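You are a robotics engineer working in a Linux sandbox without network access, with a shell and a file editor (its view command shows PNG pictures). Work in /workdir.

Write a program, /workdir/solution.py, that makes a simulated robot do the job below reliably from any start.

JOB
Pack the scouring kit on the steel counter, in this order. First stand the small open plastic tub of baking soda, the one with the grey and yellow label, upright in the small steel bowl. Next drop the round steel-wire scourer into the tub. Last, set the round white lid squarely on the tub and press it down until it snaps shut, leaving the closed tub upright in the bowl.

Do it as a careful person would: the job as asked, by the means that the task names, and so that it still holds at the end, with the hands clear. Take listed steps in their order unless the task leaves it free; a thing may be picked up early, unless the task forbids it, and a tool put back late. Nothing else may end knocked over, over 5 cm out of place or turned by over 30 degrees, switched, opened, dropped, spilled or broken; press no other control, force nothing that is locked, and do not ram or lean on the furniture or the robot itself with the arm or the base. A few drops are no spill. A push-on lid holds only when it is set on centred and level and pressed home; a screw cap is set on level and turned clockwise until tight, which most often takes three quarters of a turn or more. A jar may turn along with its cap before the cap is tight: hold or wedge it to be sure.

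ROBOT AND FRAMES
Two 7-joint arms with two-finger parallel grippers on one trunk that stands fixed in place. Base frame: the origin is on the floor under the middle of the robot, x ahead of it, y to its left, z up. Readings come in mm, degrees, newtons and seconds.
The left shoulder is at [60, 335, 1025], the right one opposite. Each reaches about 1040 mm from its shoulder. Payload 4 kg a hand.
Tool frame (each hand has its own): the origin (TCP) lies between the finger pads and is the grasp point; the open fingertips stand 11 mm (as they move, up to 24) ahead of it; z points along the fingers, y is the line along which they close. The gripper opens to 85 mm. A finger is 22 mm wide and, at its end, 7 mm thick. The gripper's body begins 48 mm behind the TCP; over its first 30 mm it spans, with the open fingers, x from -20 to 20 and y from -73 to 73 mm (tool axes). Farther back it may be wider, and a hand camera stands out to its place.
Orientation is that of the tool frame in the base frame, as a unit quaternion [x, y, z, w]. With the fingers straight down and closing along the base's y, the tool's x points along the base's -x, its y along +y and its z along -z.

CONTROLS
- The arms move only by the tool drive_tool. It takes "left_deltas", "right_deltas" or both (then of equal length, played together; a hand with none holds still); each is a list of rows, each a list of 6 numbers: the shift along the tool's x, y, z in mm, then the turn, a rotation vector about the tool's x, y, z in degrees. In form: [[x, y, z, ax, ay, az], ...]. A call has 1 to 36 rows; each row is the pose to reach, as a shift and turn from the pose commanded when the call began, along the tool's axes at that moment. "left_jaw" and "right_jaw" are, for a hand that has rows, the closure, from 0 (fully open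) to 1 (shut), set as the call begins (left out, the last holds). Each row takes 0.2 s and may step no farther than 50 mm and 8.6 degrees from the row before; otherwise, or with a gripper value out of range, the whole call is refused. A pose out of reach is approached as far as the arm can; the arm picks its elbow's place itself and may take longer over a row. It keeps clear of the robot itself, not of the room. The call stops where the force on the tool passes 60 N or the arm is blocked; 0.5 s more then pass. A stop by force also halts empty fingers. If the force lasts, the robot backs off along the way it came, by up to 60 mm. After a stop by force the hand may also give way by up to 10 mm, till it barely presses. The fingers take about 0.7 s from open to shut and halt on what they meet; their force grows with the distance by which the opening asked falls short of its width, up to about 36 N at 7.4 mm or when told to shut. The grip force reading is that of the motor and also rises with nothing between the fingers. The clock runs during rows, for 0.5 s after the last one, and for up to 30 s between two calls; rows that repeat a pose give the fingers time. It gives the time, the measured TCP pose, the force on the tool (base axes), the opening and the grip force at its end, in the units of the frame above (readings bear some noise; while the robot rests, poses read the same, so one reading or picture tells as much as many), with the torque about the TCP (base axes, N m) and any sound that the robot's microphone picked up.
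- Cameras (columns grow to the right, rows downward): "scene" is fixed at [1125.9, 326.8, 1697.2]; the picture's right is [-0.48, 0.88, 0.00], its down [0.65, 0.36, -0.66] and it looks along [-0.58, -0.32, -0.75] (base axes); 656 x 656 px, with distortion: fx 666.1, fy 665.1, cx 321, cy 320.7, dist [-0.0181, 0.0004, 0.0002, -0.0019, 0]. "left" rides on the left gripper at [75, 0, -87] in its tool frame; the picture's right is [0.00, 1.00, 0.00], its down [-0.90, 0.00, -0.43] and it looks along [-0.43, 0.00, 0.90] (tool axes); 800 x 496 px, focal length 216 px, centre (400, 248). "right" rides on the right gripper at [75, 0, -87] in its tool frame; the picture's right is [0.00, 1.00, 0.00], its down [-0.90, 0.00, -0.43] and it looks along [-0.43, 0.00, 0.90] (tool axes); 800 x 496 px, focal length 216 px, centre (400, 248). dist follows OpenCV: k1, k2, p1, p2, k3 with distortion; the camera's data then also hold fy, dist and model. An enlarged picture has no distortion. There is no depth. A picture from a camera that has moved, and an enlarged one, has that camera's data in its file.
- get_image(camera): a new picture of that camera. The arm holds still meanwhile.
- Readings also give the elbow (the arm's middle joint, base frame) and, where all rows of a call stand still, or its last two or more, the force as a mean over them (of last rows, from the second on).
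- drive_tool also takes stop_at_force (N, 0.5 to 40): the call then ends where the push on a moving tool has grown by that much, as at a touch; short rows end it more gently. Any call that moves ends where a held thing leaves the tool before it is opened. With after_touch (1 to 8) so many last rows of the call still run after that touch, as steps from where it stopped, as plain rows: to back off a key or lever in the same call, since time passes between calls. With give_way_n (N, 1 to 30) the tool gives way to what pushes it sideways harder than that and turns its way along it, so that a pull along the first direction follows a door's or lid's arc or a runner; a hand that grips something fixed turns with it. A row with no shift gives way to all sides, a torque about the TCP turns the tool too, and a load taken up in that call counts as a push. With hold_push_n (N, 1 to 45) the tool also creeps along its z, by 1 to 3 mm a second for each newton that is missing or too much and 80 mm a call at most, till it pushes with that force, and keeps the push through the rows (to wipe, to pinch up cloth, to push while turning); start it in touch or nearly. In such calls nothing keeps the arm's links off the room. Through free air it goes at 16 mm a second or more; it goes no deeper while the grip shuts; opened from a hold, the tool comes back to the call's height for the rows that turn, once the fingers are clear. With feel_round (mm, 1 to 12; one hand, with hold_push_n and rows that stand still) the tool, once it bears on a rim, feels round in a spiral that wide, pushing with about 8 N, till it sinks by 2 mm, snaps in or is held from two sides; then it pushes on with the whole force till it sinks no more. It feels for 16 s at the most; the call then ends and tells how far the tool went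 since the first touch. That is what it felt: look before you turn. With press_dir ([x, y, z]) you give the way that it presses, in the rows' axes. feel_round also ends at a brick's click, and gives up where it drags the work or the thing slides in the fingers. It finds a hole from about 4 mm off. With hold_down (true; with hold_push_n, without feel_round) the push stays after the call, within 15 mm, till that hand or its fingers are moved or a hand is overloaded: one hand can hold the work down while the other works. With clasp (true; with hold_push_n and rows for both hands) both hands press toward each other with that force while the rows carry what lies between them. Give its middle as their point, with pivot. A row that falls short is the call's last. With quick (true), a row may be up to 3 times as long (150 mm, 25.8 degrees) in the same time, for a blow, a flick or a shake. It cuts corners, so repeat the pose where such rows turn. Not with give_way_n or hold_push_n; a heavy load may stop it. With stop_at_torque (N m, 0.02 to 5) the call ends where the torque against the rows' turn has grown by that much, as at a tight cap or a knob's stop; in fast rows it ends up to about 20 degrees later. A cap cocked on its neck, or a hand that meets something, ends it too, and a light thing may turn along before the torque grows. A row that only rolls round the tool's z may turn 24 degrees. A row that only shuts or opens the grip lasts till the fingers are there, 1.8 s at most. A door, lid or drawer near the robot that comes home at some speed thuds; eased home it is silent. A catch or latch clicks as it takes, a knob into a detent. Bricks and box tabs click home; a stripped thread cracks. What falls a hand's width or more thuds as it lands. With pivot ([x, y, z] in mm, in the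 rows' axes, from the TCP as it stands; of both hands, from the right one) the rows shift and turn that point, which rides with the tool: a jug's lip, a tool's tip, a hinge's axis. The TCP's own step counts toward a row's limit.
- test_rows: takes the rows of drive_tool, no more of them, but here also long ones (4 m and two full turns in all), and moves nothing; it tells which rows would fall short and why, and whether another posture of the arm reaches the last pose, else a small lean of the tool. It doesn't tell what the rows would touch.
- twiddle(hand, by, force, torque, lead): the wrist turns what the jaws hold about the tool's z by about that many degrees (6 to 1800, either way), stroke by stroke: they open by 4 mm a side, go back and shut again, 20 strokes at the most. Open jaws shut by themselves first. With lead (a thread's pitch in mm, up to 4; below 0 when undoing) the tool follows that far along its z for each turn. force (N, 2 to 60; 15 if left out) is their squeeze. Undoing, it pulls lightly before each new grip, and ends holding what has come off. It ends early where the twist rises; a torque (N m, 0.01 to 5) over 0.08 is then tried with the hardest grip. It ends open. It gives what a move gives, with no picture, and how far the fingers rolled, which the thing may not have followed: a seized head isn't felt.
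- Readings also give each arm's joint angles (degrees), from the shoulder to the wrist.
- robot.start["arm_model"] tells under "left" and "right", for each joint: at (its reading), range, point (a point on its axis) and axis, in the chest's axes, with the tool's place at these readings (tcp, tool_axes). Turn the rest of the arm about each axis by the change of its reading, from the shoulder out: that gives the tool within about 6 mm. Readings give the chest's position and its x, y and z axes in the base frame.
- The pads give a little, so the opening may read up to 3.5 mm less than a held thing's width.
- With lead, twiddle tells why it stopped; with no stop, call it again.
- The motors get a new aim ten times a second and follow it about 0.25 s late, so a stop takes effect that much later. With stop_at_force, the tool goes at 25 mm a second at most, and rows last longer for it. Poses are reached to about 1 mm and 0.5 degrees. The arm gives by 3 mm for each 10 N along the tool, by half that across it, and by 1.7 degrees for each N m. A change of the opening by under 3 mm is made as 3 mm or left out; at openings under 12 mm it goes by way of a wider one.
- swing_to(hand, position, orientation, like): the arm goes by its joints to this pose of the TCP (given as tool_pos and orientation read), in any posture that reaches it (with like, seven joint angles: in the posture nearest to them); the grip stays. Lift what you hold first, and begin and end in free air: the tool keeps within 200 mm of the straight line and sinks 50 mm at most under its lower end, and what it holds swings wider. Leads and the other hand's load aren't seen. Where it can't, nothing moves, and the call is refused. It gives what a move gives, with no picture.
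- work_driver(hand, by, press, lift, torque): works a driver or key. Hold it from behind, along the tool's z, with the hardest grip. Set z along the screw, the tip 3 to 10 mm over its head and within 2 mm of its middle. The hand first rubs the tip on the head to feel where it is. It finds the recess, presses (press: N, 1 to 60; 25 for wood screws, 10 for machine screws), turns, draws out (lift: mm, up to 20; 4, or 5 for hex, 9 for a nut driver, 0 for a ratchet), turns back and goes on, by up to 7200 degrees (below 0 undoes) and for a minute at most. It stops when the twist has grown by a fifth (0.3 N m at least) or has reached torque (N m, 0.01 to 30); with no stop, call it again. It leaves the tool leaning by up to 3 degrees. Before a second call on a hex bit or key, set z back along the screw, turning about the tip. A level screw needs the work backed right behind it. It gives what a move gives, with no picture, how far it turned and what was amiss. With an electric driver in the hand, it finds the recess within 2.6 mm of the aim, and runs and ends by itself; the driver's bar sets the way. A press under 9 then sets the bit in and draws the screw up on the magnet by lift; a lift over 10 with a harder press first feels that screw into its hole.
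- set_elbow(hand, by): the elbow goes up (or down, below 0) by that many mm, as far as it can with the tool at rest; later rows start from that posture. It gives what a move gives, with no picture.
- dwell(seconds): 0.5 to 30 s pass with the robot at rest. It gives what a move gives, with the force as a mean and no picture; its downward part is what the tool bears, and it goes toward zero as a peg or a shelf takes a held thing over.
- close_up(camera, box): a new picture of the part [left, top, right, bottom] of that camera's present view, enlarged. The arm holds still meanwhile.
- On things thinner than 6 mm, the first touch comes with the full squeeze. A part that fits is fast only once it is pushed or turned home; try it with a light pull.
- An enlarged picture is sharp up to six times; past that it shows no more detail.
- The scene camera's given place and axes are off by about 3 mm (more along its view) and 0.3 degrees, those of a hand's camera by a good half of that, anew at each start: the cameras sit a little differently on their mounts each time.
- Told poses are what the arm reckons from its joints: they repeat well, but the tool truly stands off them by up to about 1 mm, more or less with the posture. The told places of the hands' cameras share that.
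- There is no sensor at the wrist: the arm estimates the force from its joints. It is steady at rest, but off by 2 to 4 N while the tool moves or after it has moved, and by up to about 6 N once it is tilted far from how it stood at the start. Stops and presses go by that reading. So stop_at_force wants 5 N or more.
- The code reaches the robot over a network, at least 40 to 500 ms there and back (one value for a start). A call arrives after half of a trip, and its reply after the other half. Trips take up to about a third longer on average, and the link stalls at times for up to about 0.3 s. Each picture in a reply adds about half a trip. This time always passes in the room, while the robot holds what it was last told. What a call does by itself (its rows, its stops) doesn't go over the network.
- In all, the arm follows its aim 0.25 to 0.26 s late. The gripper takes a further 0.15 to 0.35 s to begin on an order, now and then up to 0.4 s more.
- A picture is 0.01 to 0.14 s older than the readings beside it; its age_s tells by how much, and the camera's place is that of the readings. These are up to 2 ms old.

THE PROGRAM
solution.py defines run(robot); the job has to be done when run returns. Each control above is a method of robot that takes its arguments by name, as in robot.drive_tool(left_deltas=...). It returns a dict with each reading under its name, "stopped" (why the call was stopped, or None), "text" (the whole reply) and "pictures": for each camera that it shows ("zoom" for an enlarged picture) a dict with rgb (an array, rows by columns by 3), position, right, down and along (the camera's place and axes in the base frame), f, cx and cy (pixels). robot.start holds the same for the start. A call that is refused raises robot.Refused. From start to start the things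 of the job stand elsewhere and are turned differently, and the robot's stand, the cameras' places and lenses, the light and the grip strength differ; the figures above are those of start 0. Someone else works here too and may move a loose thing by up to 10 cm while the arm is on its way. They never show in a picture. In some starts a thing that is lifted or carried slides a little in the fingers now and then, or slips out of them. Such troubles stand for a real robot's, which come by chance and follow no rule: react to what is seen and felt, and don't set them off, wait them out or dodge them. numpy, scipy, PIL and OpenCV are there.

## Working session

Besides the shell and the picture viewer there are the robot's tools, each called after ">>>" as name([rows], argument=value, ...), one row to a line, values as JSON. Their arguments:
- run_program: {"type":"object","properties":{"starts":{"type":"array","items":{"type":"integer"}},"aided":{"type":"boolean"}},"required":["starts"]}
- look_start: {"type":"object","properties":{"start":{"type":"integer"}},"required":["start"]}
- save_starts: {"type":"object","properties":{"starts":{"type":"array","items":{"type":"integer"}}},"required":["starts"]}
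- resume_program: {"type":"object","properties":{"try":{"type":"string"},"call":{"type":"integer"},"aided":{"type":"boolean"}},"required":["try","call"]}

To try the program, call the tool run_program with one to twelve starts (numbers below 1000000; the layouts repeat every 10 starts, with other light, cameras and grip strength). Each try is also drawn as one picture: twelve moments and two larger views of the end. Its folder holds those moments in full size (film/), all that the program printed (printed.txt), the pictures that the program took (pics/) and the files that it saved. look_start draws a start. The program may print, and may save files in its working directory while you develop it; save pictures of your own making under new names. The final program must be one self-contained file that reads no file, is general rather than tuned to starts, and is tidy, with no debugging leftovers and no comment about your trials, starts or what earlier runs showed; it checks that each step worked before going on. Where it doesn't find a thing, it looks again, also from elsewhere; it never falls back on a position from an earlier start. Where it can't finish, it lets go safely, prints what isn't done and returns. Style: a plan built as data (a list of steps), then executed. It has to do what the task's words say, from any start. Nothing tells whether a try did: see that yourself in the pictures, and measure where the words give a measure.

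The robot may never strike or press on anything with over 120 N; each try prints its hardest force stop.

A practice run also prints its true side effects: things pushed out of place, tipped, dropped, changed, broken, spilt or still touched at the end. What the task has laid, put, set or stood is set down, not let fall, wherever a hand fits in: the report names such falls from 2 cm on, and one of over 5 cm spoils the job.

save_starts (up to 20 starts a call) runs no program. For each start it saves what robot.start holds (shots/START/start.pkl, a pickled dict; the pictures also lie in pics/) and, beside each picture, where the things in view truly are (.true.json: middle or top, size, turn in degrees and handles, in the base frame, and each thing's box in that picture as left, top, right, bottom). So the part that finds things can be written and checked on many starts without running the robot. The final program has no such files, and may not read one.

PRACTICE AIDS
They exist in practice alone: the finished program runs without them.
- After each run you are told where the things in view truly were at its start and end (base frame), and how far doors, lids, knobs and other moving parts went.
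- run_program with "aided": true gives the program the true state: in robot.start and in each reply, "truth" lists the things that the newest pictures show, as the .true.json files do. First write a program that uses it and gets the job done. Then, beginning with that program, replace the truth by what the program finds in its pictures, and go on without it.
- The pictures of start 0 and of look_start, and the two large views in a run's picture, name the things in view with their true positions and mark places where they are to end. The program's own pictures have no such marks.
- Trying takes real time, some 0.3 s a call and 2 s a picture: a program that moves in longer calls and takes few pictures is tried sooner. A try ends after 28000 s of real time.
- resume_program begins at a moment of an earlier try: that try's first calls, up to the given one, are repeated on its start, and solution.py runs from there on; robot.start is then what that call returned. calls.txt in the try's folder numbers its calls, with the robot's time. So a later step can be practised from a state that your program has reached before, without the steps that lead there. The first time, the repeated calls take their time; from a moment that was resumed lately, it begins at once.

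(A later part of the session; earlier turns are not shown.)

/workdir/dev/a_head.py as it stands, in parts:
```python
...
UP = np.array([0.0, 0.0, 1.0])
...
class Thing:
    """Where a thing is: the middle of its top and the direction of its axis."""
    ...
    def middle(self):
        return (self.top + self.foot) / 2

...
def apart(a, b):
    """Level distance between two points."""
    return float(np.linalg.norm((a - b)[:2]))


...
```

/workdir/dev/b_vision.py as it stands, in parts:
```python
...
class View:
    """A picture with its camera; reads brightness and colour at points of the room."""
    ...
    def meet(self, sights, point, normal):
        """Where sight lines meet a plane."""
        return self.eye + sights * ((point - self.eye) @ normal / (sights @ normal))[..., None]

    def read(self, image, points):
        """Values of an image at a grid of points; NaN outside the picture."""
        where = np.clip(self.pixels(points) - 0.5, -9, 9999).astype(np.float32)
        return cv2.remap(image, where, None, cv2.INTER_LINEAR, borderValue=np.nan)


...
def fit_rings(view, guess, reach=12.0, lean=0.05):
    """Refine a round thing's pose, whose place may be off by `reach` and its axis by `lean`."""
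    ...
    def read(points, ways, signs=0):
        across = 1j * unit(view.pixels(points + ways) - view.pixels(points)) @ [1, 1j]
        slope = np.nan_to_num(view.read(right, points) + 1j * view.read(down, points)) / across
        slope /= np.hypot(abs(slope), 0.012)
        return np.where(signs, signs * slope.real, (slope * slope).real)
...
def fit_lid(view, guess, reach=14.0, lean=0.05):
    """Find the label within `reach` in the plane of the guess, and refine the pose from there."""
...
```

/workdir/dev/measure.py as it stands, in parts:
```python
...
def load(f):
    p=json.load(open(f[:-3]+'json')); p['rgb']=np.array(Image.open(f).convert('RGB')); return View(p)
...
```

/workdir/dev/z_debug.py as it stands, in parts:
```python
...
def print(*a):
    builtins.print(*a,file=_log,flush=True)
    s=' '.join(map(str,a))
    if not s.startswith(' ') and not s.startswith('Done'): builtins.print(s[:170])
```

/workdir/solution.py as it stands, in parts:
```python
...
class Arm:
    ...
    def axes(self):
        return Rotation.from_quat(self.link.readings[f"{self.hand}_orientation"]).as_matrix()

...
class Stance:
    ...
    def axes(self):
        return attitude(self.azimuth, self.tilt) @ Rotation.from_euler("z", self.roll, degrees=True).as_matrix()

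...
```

View /workdir/runs/120_start159/film.png

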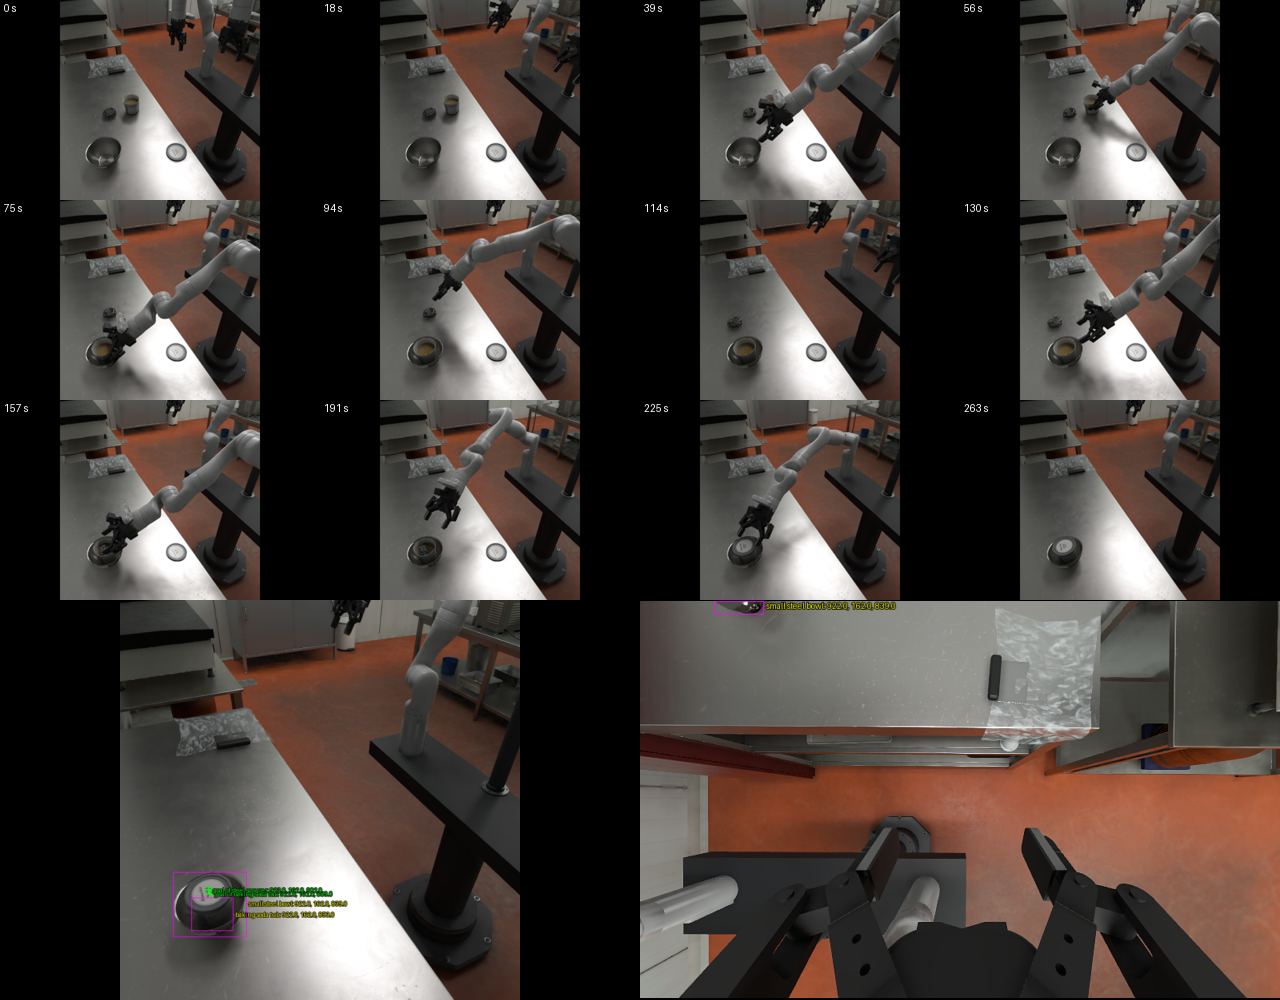

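```bash
cd /workdir && cat > dev/endcheck2.py <<'EOF'
import sys,glob,json,numpy as np
from PIL import Image
ns={}; exec(open('/workdir/dev/a_head.py').read()+open('/workdir/dev/b_vision.py').read(),ns); globals().update(ns)
for d in sorted(glob.glob(f'/workdir/runs/{sys.argv[1]}_start*')):
    f=sorted(glob.glob(d+'/pics/*_zoom.png'))[-1]
    p=json.load(open(f[:-3]+'json')); p['rgb']=np.array(Image.open(f).convert('RGB')); v=View(p)
    sight=v.axes[2]+v.axes[0]*(v.size[0]/2-v.middle[0])/v.focal[0]+v.axes[1]*(v.size[1]/2-v.middle[1])/v.focal[1]
    best=None
    for z in range(850,900,6):
        c=v.meet(sight,np.array([0,0,float(z)]),UP)
        b=fit_rings(v,Thing('bowl',c),reach=16.)
        if best is None or b.support>best.support: best=b
    b=best; b=fit_rings(v,b,reach=4.)
    l=fit_lid(v,Thing('lid',b.top+26*UP),reach=20.,lean=8.)
    print(d[-12:],f'lid lean {l.lean:.1f} off bowl {apart(l.top,b.top):.1f} over bowl rim {l.top[2]-b.top[2]:.1f} support {l.support:.2f}/{b.support:.2f}', b.top.round(1), l.top.round(1))
EOF
python3 dev/endcheck2.py 120; sed -n '/def press_lid/,/^def [a-z_]*(.*/p' solution.py | head -80; grep -n "^def \|^class \|    def " solution.py | tail -70
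```

```text
120_start136 lid lean 1.6 off bowl 1.8 over bowl rim 24.7 support 1.00/1.00 [771.2 132.4 875.3] [771.8 130.7 900. ]
120_start137 lid lean 0.7 off bowl 0.5 over bowl rim 24.2 support 1.00/1.00 [791.4 169.  875.3] [791.9 168.9 899.4]
120_start138 lid lean 0.6 off bowl 1.7 over bowl rim 24.2 support 1.00/1.00 [756.3 263.1 875.1] [757.7 262.2 899.3]
120_start139 lid lean 1.1 off bowl 0.2 over bowl rim 24.6 support 1.00/0.96 [919.7 162.3 868.7] [919.9 162.3 893.3]
120_start140 lid lean 2.7 off bowl 1.5 over bowl rim 24.4 support 1.00/1.00 [852.3  98.8 873.9] [850.8  98.5 898.3]
120_start141 lid lean 1.0 off bowl 1.8 over bowl rim 24.6 support 1.00/1.00 [532.5 153.6 875.5] [533.9 152.4 900.1]
120_start142 lid lean 0.4 off bowl 1.1 over bowl rim 24.6 support 1.00/1.00 [800.6 171.  876.3] [801.5 170.4 900.9]
120_start143 lid lean 0.3 off bowl 1.3 over bowl rim 24.2 support 1.00/1.00 [802.3  90.5 873.2] [803.5  90.  897.4]
120_start144 lid lean 0.2 off bowl 1.1 over bowl rim 24.5 support 1.00/1.00 [863.8 294.8 876.2] [864.8 294.4 900.6]
120_start145 lid lean 0.7 off bowl 1.3 over bowl rim 24.4 support 1.00/1.00 [752.4 -46.6 872.2] [753.6 -47.1 896.6]
120_start149 lid lean 0.6 off bowl 6.6 over bowl rim 12.9 support 1.00/0.97 [914.1 166.2 883.6] [920.7 165.8 896.6]
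120_start159 lid lean 0.7 off bowl 0.7 over bowl rim 24.6 support 1.00/0.94 [922.4 160.7 871.3] [923.  160.5 895.9]
    def press_lid(self, lid, force, rows):
        """Press just short of the middle: the more the fingers lean, the farther they slide as the wrist gives."""
        self.finger_to(self.stance.point(lid.top, (20 - self.stance.tilt) / 5, up=1.5))
        self.arm.drive(np.zeros((rows, 6)), hold_push_n=force, press_dir=(-UP @ self.arm.axes).tolist())

    def straighten_tub(self, lid):
        """Press the high side of the shut tub down to the height of its middle; each move pushes a little harder."""
        side = lid.top - 40 * unit(FLAT * lid.axis)
        self.finger_to(side + 8 * UP)
        for _ in range(6):
            if self.arm.move(at_height(self.arm.position, (side - self.stance.axes @ SHUT_TIP)[2]), step=1.0):
                break

    # ---- checking and finishing

    def laid_lid(self):
        """The lid as it would lie on the tub."""
        tub = self.things["tub"]
        return Thing("lid", tub.top + 6 * tub.axis, tub.axis)

    def upright_in_bowl(self, thing, lean):
        return apart(thing.top, self.look_at("bowl", SIDE_LOOKS).top) < 16 and thing.lean < lean

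    def tub_stands(self):
        tub = self.look_for(self.seat(), SIDE_LOOKS, reach=20.0, lean=8.0)
        if tub:
            self.things["tub"] = tub
        return bool(tub) and self.upright_in_bowl(tub, 4.0)

    def covers_powder(self):
        tub = self.look_at("tub", SIDE_LOOKS)
        return bare_powder(self.camera.close_up(tub), tub) < 0.82

    def tuck_scourer(self):
        """If the scourer is in the tub, make sure that it lies below the rim."""
        if not self.covers_powder():
            return False
        if self.finger_to(self.things["tub"].top - 11 * UP, touch=15.0):
            raise Setback("the scourer sticks out")
        self.rise()
        return self.covers_powder()

    def shut_lid(self):
        """If the lid lies on the tub, square it up and press it till it snaps."""
        tub, presses, draws = self.things["tub"], list(PRESSES), 0
        self.choose(self.planner.touching(self.laid_lid().top))
        while not self.link.heard("snap"):
            lid = self.look_for(self.laid_lid(), SIDE_LOOKS, reach=42.0, lean=8.0)
            if not lid:
                return False
            if not presses:
                raise Failure("the lid does not snap shut")
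            if angle(lid.axis, tub.axis) > 1.7 and draws < 4:
                self.square_lid(lid, tub)
                draws += 1
            else:
                self.press_lid(lid, *presses.pop(0))
                draws = 0
            self.rise()
        return self.shut_tub_stands()

    def shut_tub_stands(self):
        """Make sure that the shut tub is upright in the bowl, and straighten it if it leans."""
        for tries_left in (3, 2, 1, 0):
            lid = self.look_for(self.laid_lid(), SIDE_LOOKS, reach=42.0, lean=8.0)
            if not lid or lid.lean < 3.0 or not tries_left:
                break
            self.straighten_tub(lid)
            self.rise()
        if not (lid and self.upright_in_bowl(lid, 8.0)):
            raise Failure("the shut tub is not upright in the bowl")
        return True

    def has_landed(self, goal, check):
        """Whether the load left the hand at its goal and is as it should be there."""
        landed = self.parting is not None and apart(self.parting, self.things[goal].top) < 130
        if landed:
            self.stance = self.route.giving
            self.arm.set_jaws(OPEN)
            landed = check(self)
869:    def arm(self):
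873:    def camera(self):
877:    def planner(self):
880:    def aloft(self, point, extra=0.0):
883:    def off_bowl(self, point, distance):
890:    def inspect(self, guess, camera=None, sag=0.0, **slack):
892:        def merit(found):
902:    def mistaken(self, found, eye):
909:    def search(self, kind, views, before=None):
919:    def search_round_bowl(self):
926:    def pictures(self):
929:    def overview(self, lookout):
933:    def survey(self):
951:    def find(self, name):
967:    def look_for(self, guess, looks, **slack):
977:    def look_at(self, name, looks):
985:    def see_bowl(self):
994:    def carried(self):
999:    def hold(self, thing):
1003:    def sag(self):
1007:    def part(self):
1010:    def see_load(self):
1023:    def rise(self, extra=0.0):
1028:    def park(self, pose):
1039:    def choose(self, routes):
1041:        def open_to(route):
1053:    def bring(self, top, axis=UP, **manner):
1058:    def feel_down(self, depth):
1062:    def back_out(self, distance=STAND_OFF):
1069:    def close_in(self, name, place, step=6.0):
1079:    def beside(self, name, ahead, up):
1082:    def come_down(self, name, ahead):
1088:    def close_jaws(self, grip):
1096:    def grasp_tub(self, grip):
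1103:    def grasp_fallen_tub(self, grip):
1110:    def grasp_scourer(self, grip):
1115:    def grasp_lid(self, grip):
1125:    def grasp_upturned_lid(self, grip):
1135:    def take(self, name, grasp):
1156:    def pick_up(self, name, goal, grasp):
1168:    def set_upright(self, name, righting):
1184:    def lower(self, top, axis=UP):
1191:    def put_back(self):
1201:    def let_go(self):
1210:    def seat(self):
1214:    def stand_tub(self):
1223:    def restore_bowl(self):
1232:    def drop_scourer(self):
1244:    def lay_lid(self):
1254:    def finger_to(self, point, touch=GUARD):
1261:    def drag(self, point, shift):
1268:    def draw_lid_clear(self, shift):
1277:    def topple_lid(self):
1287:    def square_lid(self, lid, tub):
1299:    def press_lid(self, lid, force, rows):
1304:    def straighten_tub(self, lid):
1314:    def laid_lid(self):
1319:    def upright_in_bowl(self, thing, lean):
1322:    def tub_stands(self):
1328:    def covers_powder(self):
1332:    def tuck_scourer(self):
1341:    def shut_lid(self):
1360:    def shut_tub_stands(self):
1372:    def has_landed(self, goal, check):
1382:    def recover(self, setback):
1396:    def finish(self):
1404:class Step:
1414:class Righting:
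1435:def carry_out(job, step):
1461:def run(robot):
```

```bash
cd /workdir && cat runs/120_start145/printed.txt; sed -n 1060,1473p solution.py
```

```text
Done: stand the tub in the bowl.
Done: drop the scourer into the tub.
Trying again to snap the lid onto the tub: the lid slipped out of the fingers.
Tipping the lid off the bowl.
Setting the upturned lid right.
Trying again to snap the lid onto the tub: the lid is not where it was.
Setting the upturned lid right.
Setting the upturned lid right.
Setting the upturned lid right.
Setting the upturned lid right.
Setting the upturned lid right.
Setting the upturned lid right.
Trying again to snap the lid onto the tub: the lid slipped out of the fingers.
Done: snap the lid onto the tub.
        return self.arm.move(self.arm.position - depth * UP, step=1.2, touch=TOUCH)

    def back_out(self, distance=STAND_OFF):
        """Take the open fingers clear of the thing between them."""
        self.arm.move(self.stance.point(self.arm.position, -distance), step=4.0, touch=GUARD)
        self.rise()

    # ---- picking up

    def close_in(self, name, place, step=6.0):
        """Take the open hand to a place by a thing, and see that the thing is still there."""
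        thing, origin = self.things[name], self.arm.position
        stopped = self.arm.move(place, self.stance.axes, step, GUARD)
        seen = not stopped and self.inspect(thing, lean=5.0)
        if not seen or apart(seen.top, thing.top) > 10:
            self.arm.move(origin, step=step)
            raise Lost(f"the {name} is not where it was", name)
        self.things[name] = seen

    def beside(self, name, ahead, up):
        return self.stance.point(self.things[name].top, ahead, up=up)

    def come_down(self, name, ahead):
        """Bring the open fingertips down to just over the height of a thing."""
        place = self.beside(name, ahead, self.stance.pad_reach(UP) + 8)
        self.arm.go(self.aloft(place), self.stance.axes)
        self.close_in(name, place)

    def close_jaws(self, grip):
        """Tells whether the jaws closed on a thing as they should; if not, they open again."""
        self.arm.set_jaws(grip.closing)
        gripped = self.arm.width >= grip.width
        if not gripped:
            self.arm.set_jaws(OPEN)
        return gripped

    def grasp_tub(self, grip):
        self.come_down("tub", grip.ahead - STAND_OFF)
        self.close_in("tub", self.beside("tub", grip.ahead - STAND_OFF, grip.up))
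        self.close_in("tub", self.beside("tub", grip.ahead, grip.up), step=2.0)
        self.arm.move(self.beside("tub", grip.ahead, grip.up), step=1.0)
        return self.close_jaws(grip)

    def grasp_fallen_tub(self, grip):
        for back in (70, 40):
            self.stance = self.stance.across(self.things["tub"])
            self.close_in("tub", self.stance.astride(self.things["tub"], back))
        self.arm.move(self.stance.astride(self.things["tub"]), step=2.0, touch=GUARD)
        return self.close_jaws(grip)

    def grasp_scourer(self, grip):
        self.come_down("scourer", grip.ahead)
        self.close_in("scourer", self.beside("scourer", grip.ahead, grip.up))
        return self.close_jaws(grip)

    def grasp_lid(self, grip):
        """Skim the open fingertips over the counter till they push the lid a little, and pinch it."""
        self.come_down("lid", grip.ahead - STAND_OFF)
        self.close_in("lid", self.beside("lid", grip.ahead - STAND_OFF, grip.up), step=3.0)
        for push in (5, 13):
            self.arm.go(self.beside("lid", grip.ahead + push, grip.up), self.stance.axes, step=2.0)
            if self.close_jaws(grip):
                return True
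        return False

    def grasp_upturned_lid(self, grip):
        """Pinch the skirt, with one fingertip just clear of the lid's floor."""
        self.come_down("lid", grip.ahead)
        skirt = self.stance.point(self.things["lid"].top, across=-np.sign(self.route.giving.roll) * LID_SKIRT.radius)
        self.arm.go(skirt + 6 * UP - self.stance.axes @ SHUT_TIP, self.stance.axes, step=6.0, touch=GUARD)
        self.arm.set_jaws(22)
        self.feel_down(16)
        self.arm.move(self.arm.position + 1.5 * UP)
        return self.close_jaws(grip)

    def take(self, name, grasp):
        """Grip a thing, and slide it out from under the bowl's rim and to where the arm can lift it."""
        self.stance = self.route.taking
        kind = self.look_at(name, LOOKS).kind
        grip = GRIPS[kind]
        gripped = grasp(self, grip)
        thing = self.things.pop(name)
        if not gripped:
            self.back_out()
            raise Setback(f"the {name} was not gripped")
        if kind in ("tub", "lid") and abs(thing.foot[2] - self.ground) < 5:
            self.ground = float(thing.foot[2])
        if kind == name:
            thing = replace(thing, top=self.stance.point(self.arm.position, -grip.ahead, up=-grip.up))
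        shift = self.arm.inward(thing.middle, grip.reach)
        if apart(thing.middle, self.things["bowl"].top) > SHAPES["bowl"].radius:
            shift += self.off_bowl(thing.middle, 122)
        if shift.any():
            self.arm.move(self.arm.position + shift + UP, step=3.0, touch=2 * GUARD)
        self.source = replace(thing, top=thing.top + shift)

    def pick_up(self, name, goal, grasp):
        """Measure the goal while the hand is still empty, then take the thing and lift it."""
        self.choose(self.planner.carrying(name, goal))
        self.arm.set_jaws(OPEN)
        self.look_at(goal, LOOKS)
        self.take(name, grasp)
        self.hold(self.source)
        self.arm.go(self.aloft(self.arm.position), step=14.0)
        self.see_load()
        self.rise(self.sag())
        self.stance = self.route.giving

    def set_upright(self, name, righting):
        """Take an overturned thing, turn it, stand it on its edge, and ease it down as the hand backs away."""
        self.choose(righting.routes(self.planner))
        self.arm.set_jaws(OPEN)
        self.take(name, righting.grasp)
        if not self.arm.move(self.aloft(self.arm.position), step=14.0):
            self.stance = self.route.giving
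            spot = self.stance.point(self.source.middle, righting.drag)
            self.arm.move(self.aloft(spot + self.off_bowl(spot, 150)), self.stance.axes)
        if self.arm.grips_firmly:
            self.arm.move(at_height(self.arm.position, self.ground + righting.height), step=2.0, touch=TOUCH)
        self.arm.set_jaws(righting.opening)
        self.back_out(EASE_OFF)

    # ---- delivering

    def lower(self, top, axis=UP):
        """Carry the load level to above a place, and lower it to a little over it."""
        self.bring(at_height(top, self.carried().top[2]), axis)
        self.see_load()
        self.bring(top + 14 * axis, axis, step=6.0, touch=GUARD)
        self.see_load()

    def put_back(self):
        """Set the load down where it was taken from."""
        if self.load:
            self.rise(self.sag())
            self.stance = self.route.taking
            place = self.source.top - self.stance.axes @ self.load.top
            self.arm.move(at_height(place, self.arm.position[2]), self.stance.axes)
            self.arm.move(place - 2 * UP, step=3.0, touch=GUARD)
            self.let_go()

    def let_go(self):
        """Open the jaws and back out; from a tub, below its neck."""
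        sag = self.sag() if self.load.kind == "tub" else 0.0
        self.arm.set_jaws(OPEN)
        self.part()
        if sag > 3:
            self.arm.move(self.arm.position - sag * UP, step=2.0, touch=2 * GUARD)
        self.back_out()

    def seat(self):
        """The tub as it would stand in the middle of the bowl."""
        return Thing("tub", self.things["bowl"].top + GRIPS["tub"].goal_rise * UP)

    def stand_tub(self):
        self.lower(self.seat().top)
        self.see_bowl()
        self.bring(self.seat().top + 8 * UP, step=3.0, touch=GUARD)
        self.restore_bowl()
        if not self.feel_down(18):
            raise Setback("nothing bears the tub")
        self.let_go()

    def restore_bowl(self):
        """If a fall has knocked the bowl aside, slide it back with the tub that hangs in it."""
        bowl = self.things["bowl"]
        if self.bowl_home and apart(self.bowl_home.top, bowl.top) > 30:
            way = FLAT * (self.bowl_home.top - bowl.top)
            self.arm.move(self.arm.position + way + BOWL_PLAY * unit(way), step=3.0, touch=2 * GUARD)
            self.arm.move(self.arm.position - BOWL_PLAY * unit(way), step=3.0)
            self.things["bowl"] = replace(bowl, top=at_height(self.carried().top, bowl.top[2]))

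    def drop_scourer(self):
        """Let the scourer go where the opening fingers just clear the rim."""
        grip = GRIPS["scourer"]
        offset = (self.stance.axes @ self.load.top) @ heading(self.stance.azimuth)
        release = self.beside("tub", -offset, grip.goal_rise + grip.up)
        self.arm.go(self.aloft(release), self.stance.axes)
        self.arm.go(release, step=4.0, touch=GUARD)
        self.see_bowl()
        self.arm.set_jaws(OPEN)
        self.part()
        self.rise()

    def lay_lid(self):
        tub = self.things["tub"]
        place = tub.top + GRIPS["lid"].goal_rise * tub.axis
        self.lower(place, tub.axis)
        self.see_bowl()
        self.bring(place, tub.axis, step=2.0, touch=GUARD)
        self.let_go()

    # ---- working with a fingertip

    def finger_to(self, point, touch=GUARD):
        """Come down on a point with the tip of the shut fingers. Tells whether they were stopped."""
        tcp = point - self.stance.axes @ SHUT_TIP
        self.arm.set_jaws(0)
        self.arm.go(self.aloft(tcp), self.stance.axes)
        return self.arm.move(tcp, step=5.0, touch=touch)

    def drag(self, point, shift):
        """Draw what lies at a point along under a light fingertip."""
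        self.finger_to(point + 3 * UP)
        self.feel_down(14)
        self.arm.move(self.arm.position - UP)
        self.arm.move(self.arm.position + shift, step=1.0)

    def draw_lid_clear(self, shift):
        """Drag a lid that lies flat in a cramped spot to where the hand can take it."""
        top = self.things["lid"].top
        outward = 20 * unit(FLAT * (top - self.things["bowl"].top))
        self.choose(route for route in self.planner.touching(top + outward, self.planner.all_but("lid"))
                    if route.giving.reaches(top + outward + shift + FINGERTIP.up * UP))
        self.look_at("lid", SIDE_LOOKS)
        self.drag(self.things.pop("lid").top + outward, shift)

    def topple_lid(self):
        """Hook the top edge of a lid that leans on the bowl, and tip it over outwards."""
        lid = self.things.pop("lid")
        self.choose(self.planner.touching(lid.top + 40 * UP))
        bowl = self.look_at("bowl", SIDE_LOOKS)
        outward = unit(FLAT * (lid.top - bowl.top))
        self.finger_to(bowl.top + 58 * outward + 24 * UP)
        self.feel_down(10)
        self.arm.move(self.arm.position + 55 * outward + 9 * UP, step=2.0, touch=2 * GUARD)

    def square_lid(self, lid, tub):
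        """Bring the lid to where its skirt drops over the rim: from far off by its low edge, else by its top."""
        self.look_at("bowl", SIDE_LOOKS)
        rim = self.seat().top + (tub.top - tub.middle) * FLAT
        offset = apart(lid.top, rim)
        way = -unit(FLAT * (lid.top - rim if offset > 4 else lid.axis - tub.axis))
        if offset < 18:
            self.drag(lid.top, (offset + 4) * way)
        else:
            self.finger_to(self.stance.point(rim - (offset + 70) * way, -5, up=-17))
            self.arm.move(self.arm.position + (offset + 3) * way, step=1.5, touch=GUARD)

    def press_lid(self, lid, force, rows):
        """Press just short of the middle: the more the fingers lean, the farther they slide as the wrist gives."""
        self.finger_to(self.stance.point(lid.top, (20 - self.stance.tilt) / 5, up=1.5))
        self.arm.drive(np.zeros((rows, 6)), hold_push_n=force, press_dir=(-UP @ self.arm.axes).tolist())

    def straighten_tub(self, lid):
        """Press the high side of the shut tub down to the height of its middle; each move pushes a little harder."""
        side = lid.top - 40 * unit(FLAT * lid.axis)
        self.finger_to(side + 8 * UP)
        for _ in range(6):
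            if self.arm.move(at_height(self.arm.position, (side - self.stance.axes @ SHUT_TIP)[2]), step=1.0):
                break

    # ---- checking and finishing

    def laid_lid(self):
        """The lid as it would lie on the tub."""
        tub = self.things["tub"]
        return Thing("lid", tub.top + 6 * tub.axis, tub.axis)

    def upright_in_bowl(self, thing, lean):
        return apart(thing.top, self.look_at("bowl", SIDE_LOOKS).top) < 16 and thing.lean < lean

    def tub_stands(self):
        tub = self.look_for(self.seat(), SIDE_LOOKS, reach=20.0, lean=8.0)
        if tub:
            self.things["tub"] = tub
        return bool(tub) and self.upright_in_bowl(tub, 4.0)

    def covers_powder(self):
        tub = self.look_at("tub", SIDE_LOOKS)
        return bare_powder(self.camera.close_up(tub), tub) < 0.82

    def tuck_scourer(self):
        """If the scourer is in the tub, make sure that it lies below the rim."""
        if not self.covers_powder():
            return False
        if self.finger_to(self.things["tub"].top - 11 * UP, touch=15.0):
            raise Setback("the scourer sticks out")
        self.rise()
        return self.covers_powder()

    def shut_lid(self):
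        """If the lid lies on the tub, square it up and press it till it snaps."""
        tub, presses, draws = self.things["tub"], list(PRESSES), 0
        self.choose(self.planner.touching(self.laid_lid().top))
        while not self.link.heard("snap"):
            lid = self.look_for(self.laid_lid(), SIDE_LOOKS, reach=42.0, lean=8.0)
            if not lid:
                return False
            if not presses:
                raise Failure("the lid does not snap shut")
            if angle(lid.axis, tub.axis) > 1.7 and draws < 4:
                self.square_lid(lid, tub)
                draws += 1
            else:
                self.press_lid(lid, *presses.pop(0))
                draws = 0
            self.rise()
        return self.shut_tub_stands()

    def shut_tub_stands(self):
        """Make sure that the shut tub is upright in the bowl, and straighten it if it leans."""
        for tries_left in (3, 2, 1, 0):
            lid = self.look_for(self.laid_lid(), SIDE_LOOKS, reach=42.0, lean=8.0)
            if not lid or lid.lean < 3.0 or not tries_left:
                break
            self.straighten_tub(lid)
            self.rise()
        if not (lid and self.upright_in_bowl(lid, 8.0)):
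            raise Failure("the shut tub is not upright in the bowl")
        return True

    def has_landed(self, goal, check):
        """Whether the load left the hand at its goal and is as it should be there."""
        landed = self.parting is not None and apart(self.parting, self.things[goal].top) < 130
        if landed:
            self.stance = self.route.giving
            self.arm.set_jaws(OPEN)
            landed = check(self)
        self.parting = None
        return landed

    def recover(self, setback):
        """Get clear after a setback, and forget what no longer holds."""
        if self.stance:
            self.rise()
        try:
            if self.load:
                self.see_load()
        except Lost as slip:
            setback = slip
        for name in setback.names:
            self.things.pop(name, None)
        self.misses += not isinstance(setback, Lost)
        return setback

    def finish(self):
        self.put_back()
        self.park(REST)


# --------------------------------------------------------------------------- the plan

@dataclass(frozen=True)
class Step:
    words: str
    thing: str
    goal: str
    grasp: callable      # closes the jaws on the thing, and tells whether they hold it
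    deliver: callable    # takes it to its goal
    check: callable      # looks, finishes off, and tells whether the step is done


@dataclass(frozen=True)
class Righting:
    """How a thing is set right that has slipped out of the hand and overturned."""
    routes: callable
    grasp: callable
    height: float        # of the TCP over the counter when the thing is let go, at the least
    opening: float       # of the jaws then
    drag: float          # how far the thing follows the hand as that backs away


PLAN = [
    Step("stand the tub in the bowl", "tub", "bowl", Job.grasp_tub, Job.stand_tub, Job.tub_stands),
    Step("drop the scourer into the tub", "scourer", "tub", Job.grasp_scourer, Job.drop_scourer, Job.tuck_scourer),
    Step("snap the lid onto the tub", "lid", "tub", Job.grasp_lid, Job.lay_lid, Job.shut_lid),
]
RIGHTINGS = {
    "fallen tub": Righting(Planner.raising_tub, Job.grasp_fallen_tub, height=33, opening=OPEN, drag=0),
    "upturned lid": Righting(Planner.turning_lid, Job.grasp_upturned_lid, height=79, opening=22, drag=45),
}
TRIES = 12


def carry_out(job, step):
    for _ in range(TRIES):
        try:
            job.put_back()
            job.find("bowl")
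            job.find(step.goal)
            if job.has_landed(step.goal, step.check):
                return
            kind = job.find(step.thing).kind
            if kind == "leaning lid":
                print("Tipping the lid off the bowl.")
                job.topple_lid()
            elif step.thing == "lid" and (shift := job.planner.clearing()).any():
                print("Drawing the lid into the open.")
                job.draw_lid_clear(shift)
            elif kind in RIGHTINGS:
                print(f"Setting the {kind} right.")
                job.set_upright(step.thing, RIGHTINGS[kind])
            else:
                job.pick_up(step.thing, step.goal, step.grasp)
                step.deliver(job)
        except Setback as setback:
            print(f"Trying again to {step.words}: {job.recover(setback)}.")
    raise Failure("too many tries")


def run(robot):
    job, undone = Job(robot), list(PLAN)
    try:
        job.survey()
        while undone:
            carry_out(job, undone[0])
            print(f"Done: {undone.pop(0).words}.")
    except Failure as failure:
        print(f"Not done ({failure}): " + "; ".join(step.words for step in undone))
    try:
        job.finish()
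    except Setback as setback:
        print(f"The hands are not clear: {setback}.")
```

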